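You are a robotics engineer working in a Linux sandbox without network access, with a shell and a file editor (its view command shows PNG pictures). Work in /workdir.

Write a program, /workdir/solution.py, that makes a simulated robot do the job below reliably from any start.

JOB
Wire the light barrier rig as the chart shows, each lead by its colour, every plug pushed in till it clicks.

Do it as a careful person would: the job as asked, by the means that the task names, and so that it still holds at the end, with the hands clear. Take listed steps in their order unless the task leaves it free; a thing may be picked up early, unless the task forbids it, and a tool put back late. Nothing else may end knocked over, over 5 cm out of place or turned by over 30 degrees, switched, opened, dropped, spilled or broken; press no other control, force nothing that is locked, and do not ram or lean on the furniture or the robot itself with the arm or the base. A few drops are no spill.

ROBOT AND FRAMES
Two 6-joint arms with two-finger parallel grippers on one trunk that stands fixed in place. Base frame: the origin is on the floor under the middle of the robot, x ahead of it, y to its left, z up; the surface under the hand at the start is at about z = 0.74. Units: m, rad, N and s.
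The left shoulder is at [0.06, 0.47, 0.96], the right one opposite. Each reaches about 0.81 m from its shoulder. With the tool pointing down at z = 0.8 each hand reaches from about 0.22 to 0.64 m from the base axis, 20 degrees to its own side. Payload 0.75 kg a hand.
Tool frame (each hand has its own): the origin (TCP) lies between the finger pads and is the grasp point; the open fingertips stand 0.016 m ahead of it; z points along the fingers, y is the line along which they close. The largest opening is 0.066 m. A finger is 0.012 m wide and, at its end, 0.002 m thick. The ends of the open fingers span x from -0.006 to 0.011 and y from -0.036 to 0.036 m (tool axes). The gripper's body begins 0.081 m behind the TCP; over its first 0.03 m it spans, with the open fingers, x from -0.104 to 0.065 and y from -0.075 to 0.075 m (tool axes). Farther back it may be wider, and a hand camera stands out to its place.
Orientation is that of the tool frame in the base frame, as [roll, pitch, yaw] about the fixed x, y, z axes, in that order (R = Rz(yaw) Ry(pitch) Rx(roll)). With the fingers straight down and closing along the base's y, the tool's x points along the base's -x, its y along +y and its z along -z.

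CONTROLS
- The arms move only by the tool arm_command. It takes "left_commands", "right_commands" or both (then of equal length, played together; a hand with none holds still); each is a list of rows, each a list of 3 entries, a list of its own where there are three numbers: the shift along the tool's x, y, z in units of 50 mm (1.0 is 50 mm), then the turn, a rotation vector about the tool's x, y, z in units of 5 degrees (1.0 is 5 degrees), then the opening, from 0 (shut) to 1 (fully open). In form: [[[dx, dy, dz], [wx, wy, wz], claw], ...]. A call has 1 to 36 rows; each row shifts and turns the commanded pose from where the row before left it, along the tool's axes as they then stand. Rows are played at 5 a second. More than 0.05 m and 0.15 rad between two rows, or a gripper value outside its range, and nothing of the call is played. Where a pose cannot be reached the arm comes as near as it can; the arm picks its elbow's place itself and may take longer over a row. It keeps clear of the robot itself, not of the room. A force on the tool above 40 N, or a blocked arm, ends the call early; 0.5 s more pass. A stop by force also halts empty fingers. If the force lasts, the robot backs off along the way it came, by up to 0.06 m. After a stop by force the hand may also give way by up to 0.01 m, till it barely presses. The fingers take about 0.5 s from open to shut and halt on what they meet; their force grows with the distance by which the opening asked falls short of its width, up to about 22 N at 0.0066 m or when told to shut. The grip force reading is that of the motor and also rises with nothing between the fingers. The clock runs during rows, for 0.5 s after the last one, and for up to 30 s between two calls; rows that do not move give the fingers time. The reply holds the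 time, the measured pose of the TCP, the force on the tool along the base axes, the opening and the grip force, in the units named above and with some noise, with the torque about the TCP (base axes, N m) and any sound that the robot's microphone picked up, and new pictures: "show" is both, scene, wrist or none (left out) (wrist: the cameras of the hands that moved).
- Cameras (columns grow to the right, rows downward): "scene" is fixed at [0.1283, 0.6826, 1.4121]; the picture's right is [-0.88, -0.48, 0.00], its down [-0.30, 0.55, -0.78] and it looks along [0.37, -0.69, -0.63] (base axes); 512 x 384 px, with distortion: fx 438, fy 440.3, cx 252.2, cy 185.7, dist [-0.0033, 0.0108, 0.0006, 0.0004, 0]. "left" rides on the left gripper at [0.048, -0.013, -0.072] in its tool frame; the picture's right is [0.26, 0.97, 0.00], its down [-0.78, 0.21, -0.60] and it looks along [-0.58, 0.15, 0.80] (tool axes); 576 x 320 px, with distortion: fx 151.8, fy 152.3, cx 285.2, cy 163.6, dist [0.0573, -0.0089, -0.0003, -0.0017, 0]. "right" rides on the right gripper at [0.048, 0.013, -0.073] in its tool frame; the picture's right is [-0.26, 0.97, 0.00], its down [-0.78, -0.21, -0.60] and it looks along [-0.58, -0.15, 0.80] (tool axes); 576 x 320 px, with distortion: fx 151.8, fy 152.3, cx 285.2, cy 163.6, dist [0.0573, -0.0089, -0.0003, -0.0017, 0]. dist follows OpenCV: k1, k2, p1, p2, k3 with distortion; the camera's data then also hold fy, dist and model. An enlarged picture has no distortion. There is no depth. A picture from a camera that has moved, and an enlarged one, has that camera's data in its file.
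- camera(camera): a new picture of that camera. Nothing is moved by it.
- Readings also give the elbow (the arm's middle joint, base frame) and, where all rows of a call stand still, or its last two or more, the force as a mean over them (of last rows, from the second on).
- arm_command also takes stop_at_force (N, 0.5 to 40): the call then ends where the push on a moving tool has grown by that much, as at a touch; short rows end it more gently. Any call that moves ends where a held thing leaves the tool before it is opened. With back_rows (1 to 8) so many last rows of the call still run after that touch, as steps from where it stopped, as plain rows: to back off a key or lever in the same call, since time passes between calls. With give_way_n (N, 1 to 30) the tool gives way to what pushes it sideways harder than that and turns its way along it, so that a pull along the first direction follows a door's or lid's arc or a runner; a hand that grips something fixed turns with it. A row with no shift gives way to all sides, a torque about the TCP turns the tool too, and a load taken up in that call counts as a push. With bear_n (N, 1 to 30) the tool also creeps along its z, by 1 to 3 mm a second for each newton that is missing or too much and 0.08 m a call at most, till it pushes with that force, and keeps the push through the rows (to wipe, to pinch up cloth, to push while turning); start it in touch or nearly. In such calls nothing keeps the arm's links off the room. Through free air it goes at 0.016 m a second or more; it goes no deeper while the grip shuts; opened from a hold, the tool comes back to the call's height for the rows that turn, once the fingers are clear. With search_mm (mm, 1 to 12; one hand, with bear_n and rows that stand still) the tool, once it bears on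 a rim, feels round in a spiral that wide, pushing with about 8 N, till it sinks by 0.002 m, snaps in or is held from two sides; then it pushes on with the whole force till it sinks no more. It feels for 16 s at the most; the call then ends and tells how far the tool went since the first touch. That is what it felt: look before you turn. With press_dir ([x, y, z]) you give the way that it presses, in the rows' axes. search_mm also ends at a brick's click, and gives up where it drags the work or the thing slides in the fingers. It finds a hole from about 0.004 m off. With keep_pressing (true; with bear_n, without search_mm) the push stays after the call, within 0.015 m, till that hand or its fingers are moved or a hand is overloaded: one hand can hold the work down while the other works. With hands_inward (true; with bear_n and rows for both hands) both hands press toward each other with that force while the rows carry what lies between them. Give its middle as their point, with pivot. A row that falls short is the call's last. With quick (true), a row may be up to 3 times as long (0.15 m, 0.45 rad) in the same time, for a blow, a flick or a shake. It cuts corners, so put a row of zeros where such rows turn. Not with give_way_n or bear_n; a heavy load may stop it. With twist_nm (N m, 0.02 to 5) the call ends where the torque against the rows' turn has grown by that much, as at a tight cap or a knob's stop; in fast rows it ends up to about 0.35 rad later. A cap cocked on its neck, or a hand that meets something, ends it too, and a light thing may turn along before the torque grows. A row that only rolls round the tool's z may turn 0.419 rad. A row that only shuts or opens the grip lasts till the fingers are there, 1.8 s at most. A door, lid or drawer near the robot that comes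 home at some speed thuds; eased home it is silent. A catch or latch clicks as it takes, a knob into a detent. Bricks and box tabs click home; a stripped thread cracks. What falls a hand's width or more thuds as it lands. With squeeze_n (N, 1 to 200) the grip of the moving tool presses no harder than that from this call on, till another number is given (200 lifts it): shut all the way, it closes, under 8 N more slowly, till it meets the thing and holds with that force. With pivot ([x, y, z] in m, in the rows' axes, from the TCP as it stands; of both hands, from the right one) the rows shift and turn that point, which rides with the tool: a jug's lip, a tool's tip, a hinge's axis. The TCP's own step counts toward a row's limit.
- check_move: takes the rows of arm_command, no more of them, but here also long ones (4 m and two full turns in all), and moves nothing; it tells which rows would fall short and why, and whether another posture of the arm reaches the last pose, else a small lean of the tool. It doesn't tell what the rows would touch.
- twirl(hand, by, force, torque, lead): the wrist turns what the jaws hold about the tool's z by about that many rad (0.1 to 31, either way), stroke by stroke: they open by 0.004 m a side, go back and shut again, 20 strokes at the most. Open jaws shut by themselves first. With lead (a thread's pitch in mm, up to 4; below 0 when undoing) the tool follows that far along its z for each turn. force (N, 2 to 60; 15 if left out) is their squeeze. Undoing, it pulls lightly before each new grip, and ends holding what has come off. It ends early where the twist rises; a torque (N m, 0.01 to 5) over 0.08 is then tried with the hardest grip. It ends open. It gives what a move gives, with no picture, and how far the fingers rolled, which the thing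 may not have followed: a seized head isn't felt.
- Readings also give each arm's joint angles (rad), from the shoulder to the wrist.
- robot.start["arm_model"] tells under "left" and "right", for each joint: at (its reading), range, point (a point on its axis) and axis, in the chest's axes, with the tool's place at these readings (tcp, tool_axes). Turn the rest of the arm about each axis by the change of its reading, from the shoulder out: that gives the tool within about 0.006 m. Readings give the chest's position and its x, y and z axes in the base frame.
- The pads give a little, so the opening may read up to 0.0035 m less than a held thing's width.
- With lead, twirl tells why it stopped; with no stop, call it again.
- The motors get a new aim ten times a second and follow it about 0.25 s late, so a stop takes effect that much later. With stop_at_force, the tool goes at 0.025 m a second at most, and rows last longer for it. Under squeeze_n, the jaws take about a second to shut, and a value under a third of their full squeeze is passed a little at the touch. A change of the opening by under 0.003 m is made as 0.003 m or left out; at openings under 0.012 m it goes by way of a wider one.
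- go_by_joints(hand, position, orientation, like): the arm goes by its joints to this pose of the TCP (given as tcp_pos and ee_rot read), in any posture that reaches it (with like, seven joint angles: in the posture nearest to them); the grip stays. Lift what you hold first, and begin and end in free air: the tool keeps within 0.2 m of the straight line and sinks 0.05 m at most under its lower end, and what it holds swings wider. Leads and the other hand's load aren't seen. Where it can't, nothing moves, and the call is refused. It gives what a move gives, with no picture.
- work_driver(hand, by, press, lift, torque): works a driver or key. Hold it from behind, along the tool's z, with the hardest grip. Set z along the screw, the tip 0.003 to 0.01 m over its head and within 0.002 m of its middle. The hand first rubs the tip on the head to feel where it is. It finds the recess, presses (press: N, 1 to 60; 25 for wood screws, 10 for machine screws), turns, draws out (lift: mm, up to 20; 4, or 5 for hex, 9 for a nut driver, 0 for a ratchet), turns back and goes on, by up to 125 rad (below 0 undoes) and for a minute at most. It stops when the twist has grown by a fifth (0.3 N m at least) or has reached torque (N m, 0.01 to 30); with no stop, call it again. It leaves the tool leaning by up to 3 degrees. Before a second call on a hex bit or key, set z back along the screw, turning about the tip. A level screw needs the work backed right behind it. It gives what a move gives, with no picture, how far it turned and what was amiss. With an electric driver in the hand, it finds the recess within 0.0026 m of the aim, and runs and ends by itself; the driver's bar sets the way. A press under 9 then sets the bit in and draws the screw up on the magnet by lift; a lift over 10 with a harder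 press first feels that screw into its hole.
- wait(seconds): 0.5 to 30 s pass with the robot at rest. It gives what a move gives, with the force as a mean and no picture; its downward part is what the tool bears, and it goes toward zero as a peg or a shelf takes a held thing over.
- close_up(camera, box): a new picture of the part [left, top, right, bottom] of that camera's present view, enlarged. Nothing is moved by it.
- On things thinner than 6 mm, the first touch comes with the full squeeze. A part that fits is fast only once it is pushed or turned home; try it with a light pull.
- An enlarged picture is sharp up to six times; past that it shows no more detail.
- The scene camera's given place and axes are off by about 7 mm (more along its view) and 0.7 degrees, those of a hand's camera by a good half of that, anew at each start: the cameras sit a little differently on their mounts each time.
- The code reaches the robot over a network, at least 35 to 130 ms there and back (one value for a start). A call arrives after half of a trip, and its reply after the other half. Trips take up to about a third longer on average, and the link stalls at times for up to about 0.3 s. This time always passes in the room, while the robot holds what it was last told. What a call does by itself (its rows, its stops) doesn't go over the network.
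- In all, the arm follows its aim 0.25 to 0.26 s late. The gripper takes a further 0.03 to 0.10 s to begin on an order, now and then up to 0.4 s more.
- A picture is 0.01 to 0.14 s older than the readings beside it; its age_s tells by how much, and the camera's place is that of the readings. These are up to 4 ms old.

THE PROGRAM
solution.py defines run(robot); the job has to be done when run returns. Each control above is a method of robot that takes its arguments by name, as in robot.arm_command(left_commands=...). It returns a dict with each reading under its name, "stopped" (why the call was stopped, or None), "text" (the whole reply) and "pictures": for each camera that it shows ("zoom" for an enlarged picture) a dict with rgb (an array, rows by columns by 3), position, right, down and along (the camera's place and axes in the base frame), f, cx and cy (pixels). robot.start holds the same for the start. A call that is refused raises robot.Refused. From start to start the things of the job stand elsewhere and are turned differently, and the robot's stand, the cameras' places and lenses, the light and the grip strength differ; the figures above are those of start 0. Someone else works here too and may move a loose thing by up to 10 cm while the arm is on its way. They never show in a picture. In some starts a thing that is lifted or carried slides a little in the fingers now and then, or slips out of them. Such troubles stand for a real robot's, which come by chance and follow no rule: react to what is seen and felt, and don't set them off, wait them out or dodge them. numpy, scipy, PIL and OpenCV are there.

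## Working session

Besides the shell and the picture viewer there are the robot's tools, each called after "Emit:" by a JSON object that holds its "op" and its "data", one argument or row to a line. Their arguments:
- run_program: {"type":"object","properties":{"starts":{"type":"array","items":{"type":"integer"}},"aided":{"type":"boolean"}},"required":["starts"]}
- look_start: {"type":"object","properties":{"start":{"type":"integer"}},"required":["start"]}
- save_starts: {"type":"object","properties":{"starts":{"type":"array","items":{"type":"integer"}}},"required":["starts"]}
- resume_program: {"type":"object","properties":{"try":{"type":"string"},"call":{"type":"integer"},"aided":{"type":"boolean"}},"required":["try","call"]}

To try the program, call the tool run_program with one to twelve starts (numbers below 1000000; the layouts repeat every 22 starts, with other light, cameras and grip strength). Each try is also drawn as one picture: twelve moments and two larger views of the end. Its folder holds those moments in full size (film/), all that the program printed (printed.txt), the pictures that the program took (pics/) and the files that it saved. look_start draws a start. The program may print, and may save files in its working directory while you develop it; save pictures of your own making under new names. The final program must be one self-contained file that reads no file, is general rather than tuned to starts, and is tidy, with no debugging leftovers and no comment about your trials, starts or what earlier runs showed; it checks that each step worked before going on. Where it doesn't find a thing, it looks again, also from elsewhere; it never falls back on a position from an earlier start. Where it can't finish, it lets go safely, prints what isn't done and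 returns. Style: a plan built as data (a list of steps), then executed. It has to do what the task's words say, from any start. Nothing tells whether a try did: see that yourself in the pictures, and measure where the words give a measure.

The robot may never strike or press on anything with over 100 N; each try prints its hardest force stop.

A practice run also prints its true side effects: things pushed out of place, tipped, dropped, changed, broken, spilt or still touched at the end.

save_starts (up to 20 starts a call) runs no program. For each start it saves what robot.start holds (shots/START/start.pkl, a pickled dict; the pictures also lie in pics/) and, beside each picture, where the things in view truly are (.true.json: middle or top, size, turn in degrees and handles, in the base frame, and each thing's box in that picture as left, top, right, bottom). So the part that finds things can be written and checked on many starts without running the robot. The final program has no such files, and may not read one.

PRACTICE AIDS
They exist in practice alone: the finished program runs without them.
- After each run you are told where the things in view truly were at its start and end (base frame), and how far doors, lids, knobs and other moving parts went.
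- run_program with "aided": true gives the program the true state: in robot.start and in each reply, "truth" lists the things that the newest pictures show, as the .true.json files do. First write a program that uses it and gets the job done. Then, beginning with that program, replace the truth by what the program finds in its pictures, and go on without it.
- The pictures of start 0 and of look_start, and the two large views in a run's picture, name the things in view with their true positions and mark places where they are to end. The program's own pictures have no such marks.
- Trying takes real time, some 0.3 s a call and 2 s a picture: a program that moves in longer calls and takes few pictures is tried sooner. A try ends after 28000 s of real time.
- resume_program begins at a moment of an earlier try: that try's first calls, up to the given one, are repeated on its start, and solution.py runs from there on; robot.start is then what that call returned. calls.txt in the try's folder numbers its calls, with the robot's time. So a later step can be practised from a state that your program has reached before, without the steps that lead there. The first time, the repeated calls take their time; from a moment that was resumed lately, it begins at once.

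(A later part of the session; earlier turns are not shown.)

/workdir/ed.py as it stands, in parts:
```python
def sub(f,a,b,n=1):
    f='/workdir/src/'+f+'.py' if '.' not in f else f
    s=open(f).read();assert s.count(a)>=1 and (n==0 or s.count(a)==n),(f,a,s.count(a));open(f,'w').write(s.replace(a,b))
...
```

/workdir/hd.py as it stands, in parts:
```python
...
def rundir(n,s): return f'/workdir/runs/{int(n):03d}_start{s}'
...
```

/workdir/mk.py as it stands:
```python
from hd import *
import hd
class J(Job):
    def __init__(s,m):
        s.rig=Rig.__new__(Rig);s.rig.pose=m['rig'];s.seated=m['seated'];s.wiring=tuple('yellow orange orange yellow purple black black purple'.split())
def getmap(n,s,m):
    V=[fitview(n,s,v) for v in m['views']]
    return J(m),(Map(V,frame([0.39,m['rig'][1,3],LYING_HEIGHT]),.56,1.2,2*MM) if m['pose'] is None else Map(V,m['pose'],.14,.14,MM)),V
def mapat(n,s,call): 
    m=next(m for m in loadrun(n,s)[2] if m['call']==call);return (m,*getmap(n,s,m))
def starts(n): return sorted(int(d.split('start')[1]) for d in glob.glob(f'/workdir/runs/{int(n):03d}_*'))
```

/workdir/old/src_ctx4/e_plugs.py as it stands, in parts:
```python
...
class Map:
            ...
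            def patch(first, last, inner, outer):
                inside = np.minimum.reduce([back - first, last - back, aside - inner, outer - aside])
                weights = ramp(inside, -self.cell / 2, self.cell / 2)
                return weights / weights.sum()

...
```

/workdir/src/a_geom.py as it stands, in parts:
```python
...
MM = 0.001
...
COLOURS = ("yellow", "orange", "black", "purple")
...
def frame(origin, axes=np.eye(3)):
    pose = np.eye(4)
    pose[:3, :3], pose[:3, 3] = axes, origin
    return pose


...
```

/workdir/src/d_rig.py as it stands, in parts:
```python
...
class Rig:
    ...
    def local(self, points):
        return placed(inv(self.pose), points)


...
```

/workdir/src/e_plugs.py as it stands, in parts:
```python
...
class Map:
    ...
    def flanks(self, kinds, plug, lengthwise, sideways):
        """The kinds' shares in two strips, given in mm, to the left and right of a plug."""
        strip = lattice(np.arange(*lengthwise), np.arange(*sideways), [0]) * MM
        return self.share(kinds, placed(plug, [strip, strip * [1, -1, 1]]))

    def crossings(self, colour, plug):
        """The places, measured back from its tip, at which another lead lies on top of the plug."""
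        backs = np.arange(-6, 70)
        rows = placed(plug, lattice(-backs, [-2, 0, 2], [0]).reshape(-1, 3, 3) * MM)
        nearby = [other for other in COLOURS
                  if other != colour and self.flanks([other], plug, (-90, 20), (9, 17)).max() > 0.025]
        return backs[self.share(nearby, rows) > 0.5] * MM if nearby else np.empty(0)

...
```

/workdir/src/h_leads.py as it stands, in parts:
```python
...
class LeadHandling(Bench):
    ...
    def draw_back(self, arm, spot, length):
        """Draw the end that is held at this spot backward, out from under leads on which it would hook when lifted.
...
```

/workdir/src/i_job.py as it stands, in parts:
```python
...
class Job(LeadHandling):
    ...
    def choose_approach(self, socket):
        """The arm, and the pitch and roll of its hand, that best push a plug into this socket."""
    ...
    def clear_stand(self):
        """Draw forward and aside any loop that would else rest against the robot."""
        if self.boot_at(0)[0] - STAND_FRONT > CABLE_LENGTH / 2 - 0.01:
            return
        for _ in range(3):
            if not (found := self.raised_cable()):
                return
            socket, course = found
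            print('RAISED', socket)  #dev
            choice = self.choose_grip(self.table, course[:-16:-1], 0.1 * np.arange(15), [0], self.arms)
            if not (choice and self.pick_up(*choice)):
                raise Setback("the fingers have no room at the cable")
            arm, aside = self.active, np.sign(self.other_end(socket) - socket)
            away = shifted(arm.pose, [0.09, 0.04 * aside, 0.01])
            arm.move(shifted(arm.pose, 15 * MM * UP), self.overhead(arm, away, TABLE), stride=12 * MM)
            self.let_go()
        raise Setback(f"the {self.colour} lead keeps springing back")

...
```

```bash
cd /workdir && cat src/h_leads.py
```

```text
# --------------------------------------------------------------------------------- the leads

class LeadHandling(Bench):
    """Finds the loose ends of the lead in work, and gets one of them into a hand."""

    def __init__(self, robot):
        super().__init__(robot)
        self.seated = set()  # the sockets whose plugs are home
        self.urgency = Counter()  # above zero for leads that were seen in danger of sliding off the table
        self.colour, self.approach, self.grip, self.table = None, None, None, None
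        self.letdowns, self.laid = [], []  # where picks of the present end have failed, and where it has been laid

    def turn_to(self, colour):
        if self.colour != colour:
            self.colour, self.letdowns, self.laid = colour, [], []

    def boot_at(self, socket):
        """Where the cable leaves a plug that is home in this socket."""
        return self.rig.sockets[socket] - (PLUG_LENGTH - HOME_DEPTH) * self.rig.inward

    @property
    def boots(self):
        """Where the lead in work is held by its seated plugs."""
        return [self.boot_at(socket) for socket in self.seated if self.wiring[socket] == self.colour]

    @property
    def loose_ends(self):
        return 2 - len(self.boots)

    def look_over(self, arm):
        """Pictures of the whole bench from this hand's camera."""
        self.use(arm)
        arm.claw, views = 1.0, []
        for station in SURVEY_STATIONS[::-1]:
            self.travel(arm, arm.station(*station))
            views += arm.look_wide()
        return views

    def map_of(self, views):
        return Map(views, frame([0.39, self.rig.pose[1, 3], LYING_HEIGHT]), 0.56, 1.2, 2 * MM)

    def survey(self):
        """Map the bench, by one hand's camera or both, and give the loose plugs of the lead in work."""
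        views = []
        for arm in sorted(self.arms, key=lambda arm: arm is not self.active):
            views += self.look_over(arm)
            self.table = self.map_of(views)
            DEBUG.clear()  #dev
            plugs = self.table.plugs(self.colour, self.free_floor(self.table))
            print(' survey', arm.side, self.colour, np.array(DEBUG) * 100, [(placed(p, [-.0325, 0, 0])[:2] * 1e3).round().tolist() + [round(yaw_of(p[:3, 0]) / DEG)] for p in plugs], now())  #dev
            cv2.imwrite('map%03d.jpg' % (len(LOG) - 1), np.clip(self.table.image[::-1, :, ::-1], 0, 255).astype(np.uint8))  #dev
            note_map(self, views, self.colour)  #dev
            if len(plugs) >= self.loose_ends:
                break
        return plugs[:self.loose_ends + sum(self.letdowns_at(plug) > 0 for plug in plugs)]

    def letdowns_at(self, plug, arm=None, grip=None):
        """How many picks have failed at this place, of all or of those like the one given."""
        return sum(norm(place - plug[:3, 3]) < 15 * MM
                   and (grip is None or (hand is arm and abs(back - grip.back) < 8 * MM))
                   for place, hand, back in self.letdowns)

    def free_floor(self, table):
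        """The map's cells that show neither the rig nor a plug seated in it."""
        rise = (SOCKET_HEIGHT - LYING_HEIGHT) / np.maximum(table.eyes[..., 2:] - LYING_HEIGHT, 0.1)
        x, y, _ = np.moveaxis(self.rig.local(table.grid + rise * (table.eyes - table.grid)), -1, 0)
        free = self.rig.local(table.grid)[..., 0] < -5 * MM
        for socket in self.seated:
            free &= (x < -PLUG_LENGTH) | (abs(y - SOCKET_PLACES[socket]) > 15 * MM)
        return free

    def travel(self, arm, *goals):
        """Go through the goals, and up and across to the first one unless it is near."""
        self.steady(arm)
        shift, turn = twist_between(arm.pose, goals[0]).reshape(2, 3)
        if norm(shift) > 40 * MM or norm(turn) > 45 * DEG:
            goals = (self.overhead(arm, arm.pose, CARRY_HEIGHT), self.overhead(arm, goals[0], CARRY_HEIGHT), *goals)
        arm.move(*goals, stride=(25 if self.grip else 35) * MM)

    def fits(self, arm, tool, leeway=0.1):
        return (headroom(tool, self.rig, self.seated) > 2 * MM and stand_clearance(tool) > -4 * MM
                and arm.chain.leeway(tool) > leeway
                and stand_clearance(arm.chain.pose(arm.chain.solve(tool) - arm.joint_errors)) > 0)

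    def overhung(self, point):
        """Whether a seated plug, or the cable that slopes down from it, is above this spot of the mat."""
        x, y, _ = self.rig.local(point)
        return x > -0.115 and any(abs(y - SOCKET_PLACES[socket]) < 18 * MM for socket in self.seated)

    def choose_grip(self, table, targets, ranks, backs, arms, present=None):
        """The target, arm and grip that serve best: clear of other things, and fit for pushing in if that can be.

        ranks tell how much less each target is wanted. A plug is gripped only behind any lead that
        lies across it, which would else hook on the fingers. None if no grip will do.
        """
        options = []
        for (target, rank), back in itertools.product(zip(targets, ranks), backs):
            if back and (table.crossings(self.colour, target) > back - 8 * MM).any():
                continue
            clutter = 1 - table.share(["mat"], Grip(back, 0).footprint(target))
            risk = 8 * clutter + 1.6 * self.overhung(placed(target, [-back, 0, 0])) + 0.4 * self.letdowns_at(target)
            for arm, angles in itertools.product(arms, GRIP_ATTITUDES):
                grip = Grip(back, *angles)
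                doubt = risk + 0.8 * self.letdowns_at(target, arm, grip)
                cost = (rank + doubt + (not self.approach.takes(arm, grip)) - 0.3 * arm.sign * target[1, 3]
                        + grip.awkwardness + 0.4 * abs(grip.pitch - (0 if grip.on_cable else self.approach.pitch))
                        + (2 * norm(angles - astuple(present)[1:]) if present else 0))
                if doubt < 1.6 + 0.2 * len(self.laid) + 0.3 * bool(present):
                    options.append((cost, target, arm, grip))
        for cost, target, arm, grip in sorted(options, key=lambda option: option[0]):
            if self.fits(arm, grip.tool(target)) and self.fits(arm, grip.tool(target, 45), 0.03):
                print('  grip', arm.side, 'cost %.2f' % cost, np.array([grip.back * 1e3, grip.pitch / DEG, grip.roll / DEG, grip.turn / DEG]), 'clutter %.2f' % (1 - table.share(["mat"], grip.footprint(target))))  #dev
                return target, arm, grip
        return None

    def look_closely(self, arm, target, grip, leeway):
        """A map of the mat round the target, and the target's pose as it shows within leeway (mm) of where it was."""
        middle = target @ frame([-min(grip.back, USUAL_BACK), 0, 0])
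        view = arm.look_around(middle[:3, 3], (28 + leeway) * MM + max(0, grip.back - PLUG_LENGTH))
        patch = Map([view], middle, 0.14, 0.14, MM)
        note_map(self, [view], self.colour, middle)  #dev
        if grip.back == 0:
            shifts, turns = np.arange(-leeway, leeway + 1), np.arange(-30, 31, 5)
            found, share = patch.cable_near(self.colour, target, shifts, turns, (-12, 13))
            found = found if share > 0.4 else None
        else:
            guesses = patch.plugs(self.colour, self.free_floor(patch)) if leeway > 10 else []
            guess = min(guesses, default=target, key=lambda plug: norm(plug[:3, 3] - target[:3, 3]))
            found = fit_plug(view, guess, self.colour, (2, 2, 2.5, 4, 5) if guesses else (2, 2, 1.5, 3, 3))
        if found is None:
            raise Setback("the lead is not where it was seen")
        print('  look', twist_between(target, found) * 1e3, 'truth', truth_of(self.colour, found), now())  #dev
        return patch, found

    def pick_up(self, target, arm, grip):
        """Take a plug or a spot of cable, and note the place if that may have failed; tells whether there was room."""
        self.use(arm)
        try:
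            return self.home_in(target, arm, grip)
        finally:
            if not self.grip or arm.reading("opening") < 0.5 * MM:
                self.letdowns.append((target[:3, 3], arm, grip.back))

    def home_in(self, target, arm, grip):
        """Look at the target from ever nearer and grip it, if the fingers have room."""
        for _ in range(2):
            arm.claw, present = HOVER_OPENING / FULL_OPENING, grip
            self.travel(arm, grip.tool(target, 45))
            patch, target = self.look_closely(arm, target, grip, 22)
            if not (choice := self.choose_grip(patch, [target], [0], GRIP_PLACES if grip.back else [0], [arm], grip)):
                print('NOROOM')  #dev
                return False
            if astuple(grip := choice[2])[1:] == astuple(present)[1:]:
                break
        arm.claw = grip.opening / FULL_OPENING
        arm.edge_to(grip.tool(target, 23), gain=1)
        target, loads = self.look_closely(arm, target, grip, 5)[1], []
        for gap in (12, 4, 0):
            arm.edge_to(grip.tool(target, gap), gain=0.7)
            loads.append(arm.reading("contact_force") @ UP)
            print('   down', gap, twist_between(grip.tool(target), arm.pose)[:3] @ target[:3, :3] * 1e3, end='')  #dev
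        print()  #dev
        if grip.on_cable and loads[-1] > loads[0] + 6:
            print('EASE')  #dev
            arm.relax()  # fingertips that press on the mat would jam as they close
        self.close_on(arm, grip)
        if grip.back and (patch.crossings(self.colour, target).size
                          or patch.flanks(COLOURS, target, (-grip.back / MM, 15), (10, 19)).min() > 0.04):
            self.draw_back(arm, target @ frame([-grip.back, 0, 0]), grip.back + 15 * MM)
        return True

    def close_on(self, arm, grip):
        arm.set_opening(0)
        print('  opening %.1f' % (arm.reading("opening") * 1e3), arm.reading("grasp_force"))  #dev
        if not grip.fits_opening(arm.reading("opening")):
            raise Setback("the fingers did not close on the lead alone")
        self.grip = grip

    def draw_back(self, arm, spot, length):
        """Draw the end that is held at this spot backward, out from under leads on which it would hook when lifted.

        Where the fingers shove another lead along, they go farther and come back, so as to leave it behind.
        """
        others, backward = set(COLOURS) - {self.colour}, -heading(yaw_of(spot[:3, 0]))
        extra = 40 * MM * (self.table.flanks(others, spot, (-length / MM - 25, -10), (0, 8)).min() > 0.015)
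        for part in np.linspace(length + extra, extra, 6):
            if self.fits(arm, away := shifted(arm.pose, 4 * MM * UP + part * backward), 0.03):
                print('DRAW%d' % (1e3 * part) + '+' * bool(extra))  #dev
                return arm.move(away, shifted(away, -extra * backward), stride=12 * MM)

    def course_from(self, boot):
        return self.table.trace(self.colour, pointing(self.table.shown_at(boot), -self.rig.inward))

    def follow_lead(self, plug):
        """Poses along the cable from its loose end on, each pointing to that end, and how much is hidden there.

        The cable is traced from the loose plug, or else from the seated one, or else from wherever it shows.
        """
        if plug is not None and len(course := self.table.trace(self.colour, tail_of(plug))) * TRACE_STEP > 0.04:
            return [pose @ ABOUT_TURN for pose in course], 0.0
        course = [pose for boot in self.boots for pose in self.course_from(boot)]
        if len(course) * TRACE_STEP < 0.15:
            on_mat = self.free_floor(self.table) & (abs(self.rig.local(self.table.grid)[..., 1]) < 0.55)
            course = self.table.longest_stretch(self.colour, on_mat)
            if course[0][0, 3] < course[-1][0, 3]:
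                course = [pose @ ABOUT_TURN for pose in course[::-1]]
        return course[::-1], (CABLE_LENGTH - len(course) * TRACE_STEP) / self.loose_ends

    def tug(self, *plugs):
        """Take the cable, and drag into the open one of these hemmed-in plugs, or else an end that is hidden."""
        for plug in (*plugs, None):
            course, hidden = self.follow_lead(plug)
            lengths = np.arange(len(course)) * TRACE_STEP
            print('TUG' + '?' * (plug is None), len(course), '%.2f' % hidden)  #dev
            if choice := self.choose_grip(self.table, course[2:40:2], 8 * lengths[2:40:2], [0], self.arms):
                break
        else:
            self.letdowns.append((course[0][:3, 3], None, 0))
            raise Setback(f"no hand can get at the {self.colour} lead")
        target, arm, grip = choice
        tail = hidden + next(length for pose, length in zip(course, lengths) if pose is target)
        end, hoist = course[0][:3, 3], []
        if self.boots and hidden > 0.12:
            end = np.r_[(self.boots[0] - 0.1 * self.rig.inward)[:2], LYING_HEIGHT]
            hoist = [self.plan_hoist(arm, grip.tool(target), tail)]
        tool, landing = self.plan_drag(*choice, end, tail)
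        if not self.pick_up(*choice):
            raise Setback("the fingers have no room at the cable")
        print('PULL', (target[:2, 3] * 1e3).astype(int), *[(h[:3, 3] * 1e3).astype(int) for h in hoist], (tool[:2, 3] * 1e3).astype(int), '%.2f' % tail)  #dev
        self.laid.append(landing)
        self.draw_back(arm, target, PLUG_LENGTH + 10 * MM)
        arm.move(self.overhead(arm, arm.pose, TABLE + 0.07), *hoist, self.overhead(arm, tool, TABLE + 0.07), tool,
                 stride=15 * MM)
        self.let_go()

    def plan_hoist(self, arm, grasp, tail):
        """The pose above the rig that best hauls up an end that hangs over the edge, without straining its twin."""
        reach = np.clip(CABLE_LENGTH - tail - 0.025, 0.1, 0.26)
        poses = [frame(self.boots[0] + reach * rotation([0, lean, 0]) @ UP, rotation([0, -swing, 0]) @ grasp[:3, :3])
                 for lean, swing in lattice((40, 30, 20, 0), range(0, 91, 15)) * DEG]
        return max(poses, key=lambda pose: min(arm.chain.leeway(pose), 0.15))

    def plan_drag(self, target, arm, grip, end, tail):
        """Where to take a hand that holds the cable, tail away from its end, and where the plug then lands."""
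        def dragged(goal):
            """A short tail keeps its direction, a long one trails."""
            direction = unit(target[:3, 0] + (tail / 0.08) ** 2 * unit(end - goal))
            return pointing(goal + (tail + PLUG_LENGTH) * direction, direction)

        def cost(goal):
            slack = max(0, tail + 0.05 - norm(end - goal))
            strain = sum(max(0, norm(boot - goal) + tail + 0.04 - CABLE_LENGTH) for boot in self.boots)
            return (norm(placed(dragged(goal), [-USUAL_BACK, 0, 0]) - self.handy_spot(end[1])) + 3 * slack + 20 * strain
                    - 2 * self.table.share(["mat", self.colour], placed(dragged(goal), 1.7 * PLUG_ROOM)))

        goals = lattice(np.arange(0.24, self.rig.pose[0, 3] - 0.07, 0.02), np.arange(-0.44, 0.45, 0.02), [LYING_HEIGHT])
        for goal in sorted(goals, key=cost):
            if self.fits(arm, tool := shifted(grip.tool(target, 12), goal - target[:3, 3]), 0.15):
                return tool, dragged(goal)[:3, 3]
        raise Setback("there is no room to pull the lead")

    def handy_spot(self, y):
        """Where, near that y, a plug lies well for the arm that is to push it in."""
        side = self.approach.arm.sign
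        return np.array([self.rig.pose[0, 3] / 2 + 0.115, side * max(side * y, 0.06), LYING_HEIGHT])

    def let_go(self):
        arm, self.grip = self.active, None
        arm.relax()
        arm.set_opening(max(24 * MM, arm.reading("opening")))
        arm.move(arm.pose @ frame([0, 0, -15 * MM]), arm.pose @ frame([0, 0, -35 * MM]), stride=12 * MM)

    def lay_down(self):
        """Lay the held plug on free mat where the arm that is to push it in can take it.

        A lead that no socket holds yet is laid aslant, so that its loop does not reach over the table's edge.
        """
        arm, grip, approach, brink = self.active, self.grip, self.approach, self.table.brink
        origin, wish = arm.pose[:3, 3], self.handy_spot(0.6 * arm.pose[1, 3])
        slant = np.clip(np.cos(grip.turn) * -arm.pose[0, 1], -0.6, 0.6)

        def cost(spot):
            loop = PLUG_LENGTH + (CABLE_LENGTH - norm(spot[:3, 3] - origin)) / 2
            overhang = 0 if self.boots else max(0, brink + 0.02 - placed(spot, [-loop, 0, 0])[0])
            return (norm(placed(spot, [-USUAL_BACK, 0, 0]) - wish) + 0.06 * abs(spot[1, 0] - slant) + overhang
                    - 1.5 * self.table.share(["mat"], placed(spot, PLUG_ROOM))
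                    + 0.05 * sum(norm(place - spot[:3, 3]) < 30 * MM for place in self.laid))

        places = np.arange(0.32, self.rig.pose[0, 3] - 0.06, 0.015), np.arange(-0.24, 0.25, 0.015), [LYING_HEIGHT]
        spots = [pointing(place, heading(yaw * DEG)) for *place, yaw in lattice(*places, range(-75, 76, 25))]
        for spot in sorted(spots, key=cost):
            retake = Grip(USUAL_BACK + 10 * MM, approach.pitch).tool(spot)
            if self.fits(arm, grip.tool(spot), 0.15) and self.fits(approach.arm, retake, 0.2):
                break
        else:
            raise Setback("there is no room to lay the plug down")
        print('  lay', spot[:2, 3] * 1e3, round(yaw_of(spot[:3, 0]) / DEG), 'mat %.2f' % self.table.share(["mat"], placed(spot, PLUG_ROOM)), now())  #dev
        self.laid.append(spot[:3, 3])
        self.travel(arm, grip.tool(spot, 15))
        for gap in (6, 2):
            arm.edge_to(grip.tool(spot, gap), gain=0.8)
        self.let_go()

    def rank_plugs(self, plugs, socket):
        """The loose plugs in the order in which they suit the socket.

        Of two loose ends the left one goes to the left socket, so that the lead is not twisted; but
        an end close to the robot's stand or to the table's edge is seen to first, lest it be pushed out of reach.
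        """
        if len(plugs) < 2:
            return plugs
        middle, hindmost = np.mean([plug[:3, 3] for plug in plugs], axis=0), min(plugs, key=lambda plug: plug[0, 3])
        if hindmost[0, 3] < self.table.brink + 0.08 and len(self.letdowns) < 3 and len(self.laid) < 2:
            return [hindmost]
        if self.laid:
            return sorted(plugs, key=lambda plug: norm(plug[:3, 3] - self.laid[-1]))
        return sorted(plugs, key=lambda plug: (plug[:3, 3] - middle) @ plug[:3, 1],
                      reverse=socket < self.other_end(socket))

    def mind_the_edge(self):
        """Break off if another lead, which no socket holds yet, has come to hang over the table's edge."""
        for colour in set(COLOURS) - {self.colour, *self.urgency, *(self.wiring[socket] for socket in self.seated)}:
            if self.table.hangs_over(colour, self.free_floor(self.table)):
                print('URGENT', colour, DEBUG[-1])  #dev
                self.urgency[colour] = len(self.urgency) + 1
                raise ChangeOfPlan

    def twin_in_danger(self, plugs):
        """Whether the lead's second loose end is over the edge, so that it could pull the first off the mat."""
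        return (len(plugs) < self.loose_ends and len(self.letdowns) + len(self.laid) < 5
                and self.table.hangs_over(self.colour, self.free_floor(self.table)))

    def fetch(self, socket):
        """Get a plug for the socket into the hand that is to push it in, by way of the mat if need be."""
        for _ in range(5):
            found = self.survey()
            self.mind_the_edge()
            plugs = self.rank_plugs(found, socket)
            choice = self.choose_grip(self.table, plugs, 1.5 * np.arange(len(plugs)), GRIP_PLACES, self.arms)
            if not (choice and self.approach.takes(*choice[1:])) and self.twin_in_danger(found):
                print('TWIN')  #dev
                self.tug()
            elif not choice:
                self.tug(*plugs)
            elif not self.pick_up(*choice):
                self.tug(choice[0])
            elif not self.approach.takes(self.active, self.grip):
                self.lay_down()
            else:
                return
        raise Setback("the plug does not come to lie where it can be gripped well")
```

```bash
cd /workdir && cat src/e_plugs.py src/f_grips.py && cat ed.py build.py
```

```text
# --------------------------------------------------------------------------------- the plugs
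# A plug's pose has its origin at the tip and its x along the way that the plug points.

TRACE_STEP = 8 * MM
ABOUT_TURN = frame(np.zeros(3), rotation(np.pi * UP))


def tail_of(plug):
    """The pose at which the cable leaves the plug, pointing along the cable."""
    return plug @ frame([-PLUG_LENGTH, 0, 0]) @ ABOUT_TURN


class Map:
    """A patch of the table seen from above, with what each spot of it looks like."""

    def __init__(self, views, pose, length, width, cell):
        self.pose, self.cell = pose, cell
        self.grid = plane_grid(pose[:3, 3], pose[:3, 0], pose[:3, 1], length, width, cell)
        image, self.seen, self.eyes = mosaic(views, self.grid)
        self.image = image  #dev
        mat = classify(image, 255)["mat"] * self.seen
        window = (int(0.08 / cell),) * 2
        ground = (cv2.blur(image[..., 1] * mat, window) + 0.01 * MAT_COLOUR[1]) / (cv2.blur(mat, window) + 0.01)
        self.kinds = {name: likeness * self.seen for name, likeness in classify(image, ground).items()}
        # From afar the black cable takes on the mat's hue, and shows only as a thin dark line.
        light = image.max(-1)
        around = np.minimum(cv2.morphologyEx(light, cv2.MORPH_CLOSE, np.ones((7, 7))), ground) + 1
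        line = ramp(light / around, 0.7, 0.55) * self.seen * (sum(self.kinds[c] for c in COLOURS if c != "black") < 0.1)
        self.kinds.update(black=np.maximum(self.kinds["black"], line), mat=self.kinds["mat"] * (1 - line))

    def share(self, kinds, points):
        """How much of the table at these points, or at each row of them, looks like one of the kinds."""
        cells = placed(inv(self.pose), points)[..., :2] / self.cell + (np.array(self.seen.shape[::-1]) - 1) / 2
        rows = cells.reshape(-1, *cells.shape[-2:]).astype(np.float32)
        return sum(cv2.remap(self.kinds[kind], rows, None, cv2.INTER_LINEAR).mean(1).reshape(cells.shape[:-2])
                   for kind in kinds)

    def shown_at(self, point):
        """Where on the map a point above the table shows."""
        sights = unit(self.grid - self.eyes)
        misses = np.where(self.seen, norm(np.cross(point - self.eyes, sights), axis=-1), np.inf)
        return self.grid[np.unravel_index(misses.argmin(), misses.shape)]

    def flanks(self, kinds, plug, lengthwise, sideways):
        """The kinds' shares in two strips, given in mm, to the left and right of a plug."""
        strip = lattice(np.arange(*lengthwise), np.arange(*sideways), [0]) * MM
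        return self.share(kinds, placed(plug, [strip, strip * [1, -1, 1]]))

    def crossings(self, colour, plug):
        """The places, measured back from its tip, at which another lead lies on top of the plug."""
        backs = np.arange(-6, 70)
        rows = placed(plug, lattice(-backs, [-2, 0, 2], [0]).reshape(-1, 3, 3) * MM)
        nearby = [other for other in COLOURS
                  if other != colour and self.flanks([other], plug, (-90, 20), (9, 17)).max() > 0.025]
        return backs[self.share(nearby, rows) > 0.5] * MM if nearby else np.empty(0)

    def cable_near(self, colour, guess, shifts, turns, stretch):
        """The best match for a stretch (mm) of cable along the guess, shifted aside and turned, and its share."""
        poses = [guess @ frame([0, shift * MM, 0], rotation(turn * DEG * UP)) for shift, turn in lattice(shifts, turns)]
        line, beside = (lattice(np.arange(*stretch), sides, [0]) * MM for sides in ([-1, 1], [-7, 7]))
        shares = (self.share([colour], np.array([placed(pose, line) for pose in poses]))
                  - 0.7 * self.share([colour], np.array([placed(pose, beside) for pose in poses])))
        best = (shares - abs(lattice(shifts, turns)) @ [0.01, 0.003]).argmax()
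        return poses[best], shares[best]

    def trace(self, colour, start):
        """Poses along the cable that runs on from the start, as far as it shows."""
        course, hidden = [start], 0
        while hidden < 7 and len(course) < CABLE_LENGTH / TRACE_STEP:
            pose, share = self.cable_near(colour, course[-1] @ frame([TRACE_STEP, 0, 0]),
                                          np.arange(-1 - 2 * hidden, 2 + 2 * hidden), np.arange(-40, 41, 5), (0, 18))
            hidden = 0 if share > 0.25 else hidden + 1
            course.append(course[-1] @ frame([TRACE_STEP, 0, 0]) if hidden else pose)
        return course[:len(course) - hidden]

    @property
    def brink(self):
        """The x just inside the mat's near edge."""
        return self.grid[0, np.argmax(self.kinds["mat"].sum(0) > 0.4 * self.seen.sum(0)), 0] + 10 * MM

    def hangs_over(self, colour, where):
        """Whether one of that lead's plugs, or most of its cable, hangs over the mat's near edge."""
        plugs, brink = self.plugs(colour, where)[:2], self.brink
        on_mat = sum(next((step * TRACE_STEP for step, pose in enumerate(self.trace(colour, tail_of(plug)))
                           if pose[0, 3] < brink), np.inf) for plug in plugs)
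        DEBUG.append('%.2f %d %.2f' % (brink, len(plugs), on_mat))  #dev
        return any(plug[0, 3] < brink for plug in plugs) or on_mat < (0, CABLE_LENGTH, CABLE_LENGTH / 3)[len(plugs)]

    def longest_stretch(self, colour, where):
        """Poses along the longest stretch of that cable that shows in the cells given."""
        amid_mat = cv2.morphologyEx(self.kinds["mat"], cv2.MORPH_CLOSE, np.ones((5, 5)))
        score, courses = cv2.blur(self.kinds[colour] * amid_mat, (5, 5)) * self.kinds[colour] * where, []
        for _ in range(3):
            spot = self.grid[np.unravel_index(score.argmax(), score.shape)]
            seed = self.cable_near(colour, frame(spot), [0], np.arange(-90, 90, 5), (-12, 13))[0]
            courses.append(self.trace(colour, self.trace(colour, seed)[-1] @ ABOUT_TURN))
            score[norm(self.grid - spot, axis=-1) < 0.08] = 0
        return max(courses, key=len)

    def plugs(self, colour, where):
        """The poses of what looks like a plug of that colour in the cells given, the likeliest first.

        There has to be mat on both sides of it or, for a very good match, at least of its cable.
        """
        span = np.arange(-int(30 * MM / self.cell), int(30 * MM / self.cell) + 1) * self.cell
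        x, y = np.meshgrid(span, span)
        middle, turns, scores = (BODY_FRONT + BODY_BACK) / 2, np.arange(0, 360, 7.5) * DEG, []
        for turn in turns:
            back, aside = middle - x * np.cos(turn) - y * np.sin(turn), y * np.cos(turn) - x * np.sin(turn)

            def cover(kind, first, last, offset, half_width):
                inside = np.minimum.reduce([back - first, last - back, half_width - abs(aside - offset)])
                weights = ramp(inside, -self.cell / 2, self.cell / 2)
                return cv2.filter2D(self.kinds[kind], -1, weights / weights.sum())

            nut = NUT_FRONT, BODY_FRONT - MM, 0, PLUG_RADIUS - 2 * MM
            body = cover(colour, BODY_FRONT, BODY_BACK, 0, PLUG_RADIUS - MM)
            flanks = [cover(colour, BODY_FRONT, BODY_BACK, side * (PLUG_RADIUS + 3 * MM), 2 * MM) for side in (1, -1)]
            scores.append(body * (1 + 0.5 * cover("bright", *nut)) - 0.3 * cover(colour, *nut)
                          - 0.6 * np.minimum(*flanks) - 0.15 * np.maximum(*flanks))
        best, score, found = np.argmax(scores, axis=0), np.max(scores, axis=0) * where, []
        while score.max() > 0.75 and len(found) < 4:
            cell = np.unravel_index(score.argmax(), score.shape)
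            direction = self.pose[:3, :3] @ heading(turns[best[cell]])
            plug = pointing(self.grid[cell] + middle * direction, direction)
            if self.flanks(["mat"], plug, (-150 if score.max() > 1.1 else -70, -10), (9, 35)).min() > 0.1:
                found.append(plug)
                DEBUG.append(score.max())  #dev
            local = placed(inv(plug), self.grid)
            score[(abs(local[..., 0] + middle) < 30 * MM) & (abs(local[..., 1]) < 11 * MM)] = 0
        DEBUG.append(-score.max())  #dev
        return found


def on_plug(pose, eye, back, share, radius=PLUG_RADIUS):
    """Points on the plug's mantle, so far back from the tip and so far round toward the contour seen from eye."""
    local = placed(inv(pose), eye)
    angle = np.arctan2(local[2], local[1]) + share * np.arccos(PLUG_RADIUS / norm(local[1:]))
    return placed(pose, np.column_stack([-back, radius * np.cos(angle), radius * np.sin(angle)]))


def fit_plug(view, guess, colour, spread):
    """The pose of the plug near the guess, or None if there is none.

    spread is how far it may be off: along, aside and up (mm), in pitch and in yaw (degrees).
    """
    spread = np.multiply(spread, [MM, MM, MM, DEG, DEG])
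    pivot = frame([-(BODY_FRONT + BODY_BACK) / 2, 0, 0])
    mat = classify(view.rgb, 255)["mat"] > 0.5
    kinds = classify(cv2.GaussianBlur(view.rgb, (0, 0), 2), np.median(np.r_[view.rgb[mat, 1], MAT_COLOUR[1]]))

    def posed(state):
        return guess @ nudged(pivot, np.insert(state, 3, 0)) @ inv(pivot)

    def look(kind, states, backs, shares, radius=PLUG_RADIUS):
        back, share = lattice(np.multiply(backs, MM), shares).T

        def spots(state):
            return on_plug(posed(state), view.origin, back, share, radius)

        motions = np.array([spots(step) - spots(-step) for step in np.diag(spread)]) / 2
        pixels = view.project(spots(0 * spread) + np.tensordot(states / spread, motions, 1))
        return view.sample(pixels, kinds[kind]).mean(1)

    def likeness(states):
        body = look(colour, states, (23.5, 26, 32, 40, 46, 50), (-0.6, -0.3, 0, 0.3, 0.6))
        nut = [(12.5, 15, 18, 20.5), (-0.4, -0.2, 0, 0.2, 0.4)]
        flanks = look(colour, states, (26, 34, 42, 46, 50), (-1, 1), PLUG_RADIUS + 2 * MM)
        return body - 0.5 * flanks + 0.5 * (look("bright", states, *nut) - look(colour, states, *nut))

    steps = [np.arange(-int(2.5 * size / step), int(2.5 * size / step) + 1) * step
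             for size, step in zip(spread, [1.5 * MM, 1.5 * MM, 3 * MM, 8 * DEG, 5 * DEG])]
    trials = lattice(*steps)
    state = trials[(likeness(trials) - 0.02 * ((trials / spread) ** 2).sum(1)).argmax()]

    sides = lattice(np.linspace(NUT_FRONT + 1.5 * MM, BODY_BACK - 3 * MM, 22), [-1, 1])
    back, share = np.vstack([sides, lattice([NUT_FRONT, BODY_FRONT], np.linspace(-0.75, 0.75, 11))]).T
    free = view.shows_freely(on_plug(posed(state), view.origin, back, share), margin=0)
    back, share = back[free], share[free]
    if len(back) < 20:
        return None

    def outline(trial):
        points, lengthwise = on_plug(posed(trial), view.origin, back, share), abs(share) == 1
        further = on_plug(posed(trial), view.origin, back + MM * lengthwise, share + 0.01 * ~lengthwise)
        return points, unit(further - points)

    state, support = snap_outline(view, view.rgb, outline, state, spread, np.array([2, 1.2, 0.6, 0.4]) * MM)
    DEBUG.append((view, outline(state)[0], state, support, likeness(state[None])[0]))  #dev
    return posed(state) if support > 0.45 and likeness(state[None])[0] > 0.5 else None


# ------------------------------------------------------------------------------------- grips

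HOVER_OPENING = 38 * MM
USUAL_BACK = 31 * MM
GRIP_PLACES = np.r_[16:47:3, 72, 78, 84] * MM
GRIP_ATTITUDES = lattice((20, 30, 42, 0, -15), (0, 8, -8, 17, -17, 26, -26, 35, -35), (0, 180)) * DEG
PAD_MIDDLE = 3 * MM
FINGERTIPS = lattice([-1.2, 8.7], [-10.5, 10.5], [16]) * MM
HAND_HULL = MM * np.vstack(
    [lattice(np.linspace(-104, 65, 12), np.linspace(-75, 75, 11), [-81, -130]),
     lattice([30, 56], [-38, 0, 38], [-62])]
    + [lattice([-1.2 - 0.37 * up, 8.7 + 0.19 * up], np.array([-1, 1]) * (13.6 + 0.44 * up), [16 - up])
       for up in range(0, 97, 8)])
PLUG_ROOM = lattice(np.arange(-75, 11, 3), np.arange(-27, 28, 3), [0]) * MM
STAND_FRONT, STAND_TOP = 0.176, 0.86


@dataclass(frozen=True)
class Grip:
    """How a hand takes a plug: how far back from its tip, at what pitch and roll, and turned how far from its line.

    With back at zero, it takes a spot of bare cable instead.
    """
    back: float
    pitch: float
    roll: float = 0.0
    turn: float = 0.0

    @property
    def on_cable(self):
        return not 0 < self.back < PLUG_LENGTH

    @property
    def awkwardness(self):
        """How much less sure this grip is than the usual one; rolled fingers may close above a cable that lies flat."""
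        return (min(1e3 * (self.back - USUAL_BACK) ** 2, 10 * self.back) + 0.1 * abs(self.turn) + 0.4 * abs(self.roll)
                + 2.5 * (not self.back and abs(self.roll) > 20 * DEG))

    def tool(self, plug, gap=0.0):
        """The tool's pose, gap mm short of where its fingertips reach about as low as a level plug's underside."""
        axes = attitude(yaw_of(plug[:3, 0]) + self.turn, self.pitch, self.roll)
        lowest = ((FINGERTIPS - [PAD_MIDDLE, 0, 0]) @ axes[2]).min()
        depth = (lowest + PLUG_RADIUS + (0.5 if self.on_cable else -1) * MM) / axes[2, 2]
        return frame(placed(plug, [-self.back, 0, 0]) - axes @ [PAD_MIDDLE, 0, depth + gap * MM], axes)

    @property
    def held(self):
        """The plug's pose in the tool's frame, for a grip along its line."""
        return inv(Grip(self.back, self.pitch).tool(np.eye(4)))

    @property
    def opening(self):
        """How wide the fingers stand as they come down."""
        return 17 * MM if self.on_cable else 24 * MM

    def fits_opening(self, opening):
        """Whether the fingers have closed as far as they should; their tips may meet under a cable that arches up."""
        if self.on_cable:
            return opening < 7 * MM and (opening > 0.5 * MM or not self.back)
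        return 12 * MM < opening < 15.5 * MM

    def footprint(self, plug):
        """The spots of the table that the fingertips come down on and sweep over."""
        sides = self.opening / 2 / MM + np.array([-2.5, -1, 1, 3])
        spots = lattice(np.linspace(-8, 8, 9), np.r_[-sides, sides], [0]) * MM
        return placed(plug @ frame([-self.back, 0, 0]), spots)


@dataclass(frozen=True)
class Approach:
    """The arm that pushes a plug in, and the pitch and roll of its hand."""
    arm: Arm
    pitch: float
    roll: float

    def takes(self, arm, grip):
        """Whether a plug in this grip can be pushed in without being laid down first."""
        return (arm is self.arm and grip.turn == 0 and np.isclose(grip.pitch, self.pitch)
                and abs(grip.roll) < 10 * DEG and 24 * MM < grip.back < 42 * MM)


def pushing_pose(tip, inward, roll, held):
    """The tool's pose that puts a plug, given in the tool's frame, at the tip's place, pointing inward."""
    return pointing(tip, inward) @ frame(np.zeros(3), rotation([roll, 0, 0])) @ inv(held)


def stand_clearance(tool):
    points = placed(tool, HAND_HULL)
    return np.maximum(points[:, 0] - STAND_FRONT, points[:, 2] - STAND_TOP).min()


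def headroom(tool, rig, seated):
    """How far the hand at this pose stays from the rig, the chart and the seated plugs."""
    points = placed(tool, HAND_HULL)
    x, y, z = rig.local(points).T[..., None]
    aside = abs(y - SOCKET_PLACES)
    devices = np.maximum(np.maximum(-x, aside - 32 * MM), points[:, 2:] - TABLE - DEVICE_HEIGHTS)
    plugs = np.maximum(-x - PLUG_LENGTH, np.maximum(aside, z) - PLUG_RADIUS)[:, sorted(seated)]
    return min(devices.min(), plugs.min(initial=1.0), 70 * MM - x.max())
def sub(f,a,b,n=1):
    f='/workdir/src/'+f+'.py' if '.' not in f else f
    s=open(f).read();assert s.count(a)>=1 and (n==0 or s.count(a)==n),(f,a,s.count(a));open(f,'w').write(s.replace(a,b))
def cut(f,a,b,new):
    f='/workdir/src/'+f+'.py';s=open(f).read();i=s.index(a);j=s.index(b,i+1) if b else len(s);open(f,'w').write(s[:i]+new+s[j:])
import glob,sys,re
def text(final=False,extra=None):
    s=''
    for f in sorted(glob.glob('/workdir/src/[a-z]*.py')):
        t=open(f).read();s+=('\n' if s else '')+t
    if final: return ''.join(l for l in s.splitlines(True) if not l.rstrip().endswith('#dev'))
    return s+'\nDEBUG=[]\n'+(open(extra).read() if extra else '')+open('/workdir/devtail.py').read()
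if __name__=='__main__':
    a=sys.argv[1:];s=text(a==['final'],a[0] if a and a[0]!='final' else None);compile(s,'solution.py','exec');open('/workdir/solution.py','w').write(s);print(len(s.splitlines()),'lines')
```

```bash
cd /workdir && python - <<'E'
from ed import *
sub('h_leads','''        if grip.back and (patch.crossings(self.colour, target).size
                          or patch.flanks(COLOURS, target, (-grip.back / MM, 15), (10, 19)).min() > 0.04):
            self.draw_back(arm, target @ frame([-grip.back, 0, 0]), grip.back + 15 * MM)
        return True
''','''        if grip.back and self.hemmed_in(patch, target, grip.back):
            self.draw_back(arm, target @ frame([-grip.back, 0, 0]), grip.back + 15 * MM)
        return True

    def hemmed_in(self, patch, plug, back):
        """Whether, from so far back up to just before the rig, cable lies across the plug or on both sides of it."""
        ahead = np.clip(-self.rig.local(plug[:3, 3])[0] / MM - 8, -10, 15)
        return ((patch.crossings(self.colour, plug) > -ahead * MM).any()
                or patch.flanks(COLOURS, plug, (-back / MM, ahead), (10, 19)).min() > 0.04)
''')
sub('h_leads','''        options = []
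        for (target, rank), back in''','''        dead_ends = sum(hand is None for _, hand, _ in self.letdowns)
        options, daring = [], 1.6 + 0.2 * len(self.laid) + 0.6 * dead_ends + 0.3 * bool(present)
        for (target, rank), back in''')
sub('h_leads','if doubt < 1.6 + 0.2 * len(self.laid) + 0.3 * bool(present):','if doubt < daring:')
sub('i_job','''            socket, course = found
''','''            socket, course = found
            self.approach = self.choose_approach(socket)
''')
E
grep -n "DRAW" -B6 $(python -c "from mk import *;print(rundir(50,247))")/out.txt | head -80; python res.py 49 261 746 9
```

```text
41-  grip right cost 0.40 [25. 20.  0.  0.] clutter 0.05
42-  look [-2.8  1.4 -1.   0.  -2.1 52.4] truth None [137 t=154]
43-  grip right cost -0.03 [31. 20.  0.  0.] clutter 0.00
44-  look [-0.7 -0.   1.  -0.2  4.3 -0. ] truth None [139 t=156]
45-   down 12 [-3.7 -0.9 10. ]   down 4 [-2.  -1.4  3.2]   down 0 [-0.   0.8  0.5]
46-  opening 13.3 32.9
47:DRAW46
--
158-  grip left cost 1.00 [25. 20.  0.  0.] clutter 0.12
159-  look [ -0.7  -3.2  -0.3   3.7   2.1 -49.8] truth None [339 t=392]
160-  grip left cost 1.35 [46. 20.  0.  0.] clutter 0.01
161-  look [-0.3  0.3 -0.1 -0.2 -0.1  0.2] truth None [341 t=393]
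162-   down 12 [-3.  -0.5 13.5]   down 4 [-3.5  0.   3.8]   down 0 [-0.7  0.9  0.4]
163-  opening 13.6 32.8
164:DRAW24
--
191-  grip left cost 0.70 [34. 20.  0.  0.] clutter 0.08
192-  look [ -1.7   4.2   0.8 -15.   -2.  -11.6] truth None [401 t=462]
193-  grip left cost 0.04 [31. 20.  0.  0.] clutter 0.00
194-  look [-0.1  0.6  0.9 -0.   0.   1.4] truth None [403 t=464]
195-   down 12 [-3.2 -0.8 11.1]   down 4 [-2.  -1.   3.8]   down 0 [-1.6 -0.2 -1.1]
196-  opening 13.3 33.1
197:DRAW86+
--
233-  look [0. 0. 0. 0. 0. 0.] truth None [468 t=547]
234-  grip right cost 0.96 [0. 0. 0. 0.] clutter 0.00
235-  look [0. 0. 0. 0. 0. 0.] truth None [470 t=548]
236-   down 12 [-1.7  0.6  9.9]   down 4 [-0.2  0.3  4.3]   down 0 [0.1 0.1 1.4]
237-  opening 2.6 32.8
238-PULL [ 458 -133] [341   2] 0.05
239:DRAW114+
--
266-  grip left cost 2.09 [84. 20.  0.  0.] clutter 0.02
267-  look [ -2.    1.3  -1.    0.4   0.6 -18.5] truth None [530 t=617]
268-  grip left cost 1.87 [72. 20.  0.  0.] clutter 0.00
269-  look [-0.8  0.6  0.7  1.4  2.2  2.6] truth None [532 t=619]
270-   down 12 [-4.6  0.8 10.6]   down 4 [-0.4 -1.6  3.8]   down 0 [-0.5 -1.4  1.6]
271-  opening 2.3 33.0
272:DRAW127+
--
356-  look [ -2.7   1.2   0.    0.    0.  174.5] truth None [697 t=836]
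357-  grip left cost 0.99 [0. 0. 0. 0.] clutter 0.00
358-  look [ 1.  -0.3  0.   0.   0.   0. ] truth None [699 t=837]
359-   down 12 [ 0.  -0.3 11.9]   down 4 [ 0.3 -1.3  3.7]   down 0 [ 0.5 -0.1  1.4]
360-  opening 1.7 33.2
361-PULL [405  21] [656 207 946] [478 397] 0.31
362:DRAW114+
--
373-  look [0.9 0.4 0.  0.  0.  0. ] truth None [723 t=873]
374-  grip left cost 0.97 [0. 0. 0. 0.] clutter 0.00
375-  look [1.8 0.9 0.  0.  0.  0. ] truth None [725 t=874]
376-   down 12 [ 1.4 -1.8 13.5]   down 4 [-0.3  0.3  4.9]   down 0 [0.4 0.4 1.4]
377-  opening 0.0 27.1
378-PULL [425  83] [630 207 916] [461  57] 0.35
379:DRAW75
--
387-  look [-4.8 -1.3  0.   0.   0.   0. ] truth None [757 t=910]
388-  grip left cost 0.97 [0. 0. 0. 0.] clutter 0.00
389-  look [1.9 0.5 0.  0.  0.  0. ] truth None [759 t=912]
390-   down 12 [-0.1 -0.5 11. ]   down 4 [-0.2 -0.6  3.6]   down 0 [-0.2  0.1  1.3]
391-  opening 0.0 25.3
392-PULL [419 110] [609 207 891] [460 317] 0.38
393:DRAW75
1830 lines
left 1.9907912211527287e-26
right 1.1942783140360979e-30
```

Emit:
{"op": "resume_program", "data": {
  "try": "049_start261",
  "call": 746
}}

```text
start 261: the program ran to its end; ended at 987 s after 52 calls; force stops 0; side effects: black lead is still touched; picture: runs/052_start261/film.png
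truly, at the start (base frame, m): yellow lead middle [0.239, 0.3, 0.743]; yellow plug middle [0.212, 0.143, 0.747], turned 171.0 degrees; yellow plug middle [0.259, 0.142, 0.747], turned 9.0 degrees; orange lead middle [0.27, -0.149, 0.743]; orange plug middle [0.275, 0.012, 0.747], turned 144.0 degrees; orange plug middle [0.314, -0.012, 0.747], turned -27.0 degrees; black lead middle [0.434, 0.369, 0.743]; black plug middle [0.394, 0.214, 0.747], turned 162.0 degrees; black plug middle [0.44, 0.209, 0.747], turned 166.0 degrees; purple lead middle [0.225, -0.27, 0.743]; purple plug middle [0.232, -0.11, 0.747], turned 14.0 degrees; wiring chart middle [0.685, 0.093, 0.873], turned -97.0 degrees
truly, at the end (base frame, m): yellow lead middle [0.376, 0.229, 0.765]; yellow plug middle [0.445, 0.034, 0.776], turned -93.0 degrees; yellow plug middle [0.445, 0.325, 0.776], turned 92.0 degrees; orange lead middle [0.304, 0.098, 0.756]; orange plug middle [0.445, 0.205, 0.776], turned -82.0 degrees; orange plug middle [0.445, 0.082, 0.776], turned -80.0 degrees; black lead middle [0.29, -0.124, 0.767]; black plug middle [0.445, -0.184, 0.776], turned -93.0 degrees; black plug middle [0.445, -0.062, 0.775], turned -101.0 degrees; purple lead middle [0.348, -0.153, 0.757]; purple plug middle [0.445, -0.305, 0.776], turned 91.0 degrees; purple plug middle [0.445, -0.013, 0.776], turned 86.0 degrees
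```

```bash
cd /workdir && cat runs/052_start261/printed.txt | tail -40; ls runs/052_start261 runs/052_start261/film; cat runs/052_start261/out.txt 2>/dev/null | tail -40
```

```text
runs/052_start261:
calls.txt
film
film.png
log.pkl
out.txt
pics
printed.txt
solution.py

runs/052_start261/film:
00_914s.png
01_914s.png
02_914s.png
03_963s.png
04_963s.png
05_963s.png
06_963s.png
07_963s.png
08_963s.png
09_987s.png
10_987s.png
11_987s.png
  rim 5 24 0.63
RAISED 5
  grip right cost 1.36 [ 0. 42.  0.  0.] clutter 0.00
  look [  4.1 -11.3   0.    0.    0.    0. ] truth None [24 t=940]
  grip right cost 1.60 [ 0. 42.  0.  0.] clutter 0.04
  SETBACK the lead is not where it was seen [26 t=941]
  rim 5 23 0.64
RAISED 5
  grip right cost 1.32 [ 0. 42. -8.  0.] clutter 0.00
  look [  5.5 -11.8   0.    0.    0.    0. ] truth None [49 t=974]
NOROOM
  SETBACK the fingers have no room at the cable [49 t=974]
Could not keep the leads off the robot: the fingers have no room at the cable
SEATED {0, 1, 2, 3, 4, 5, 6, 7}
END [52 t=987] real 135 cpu 4
```

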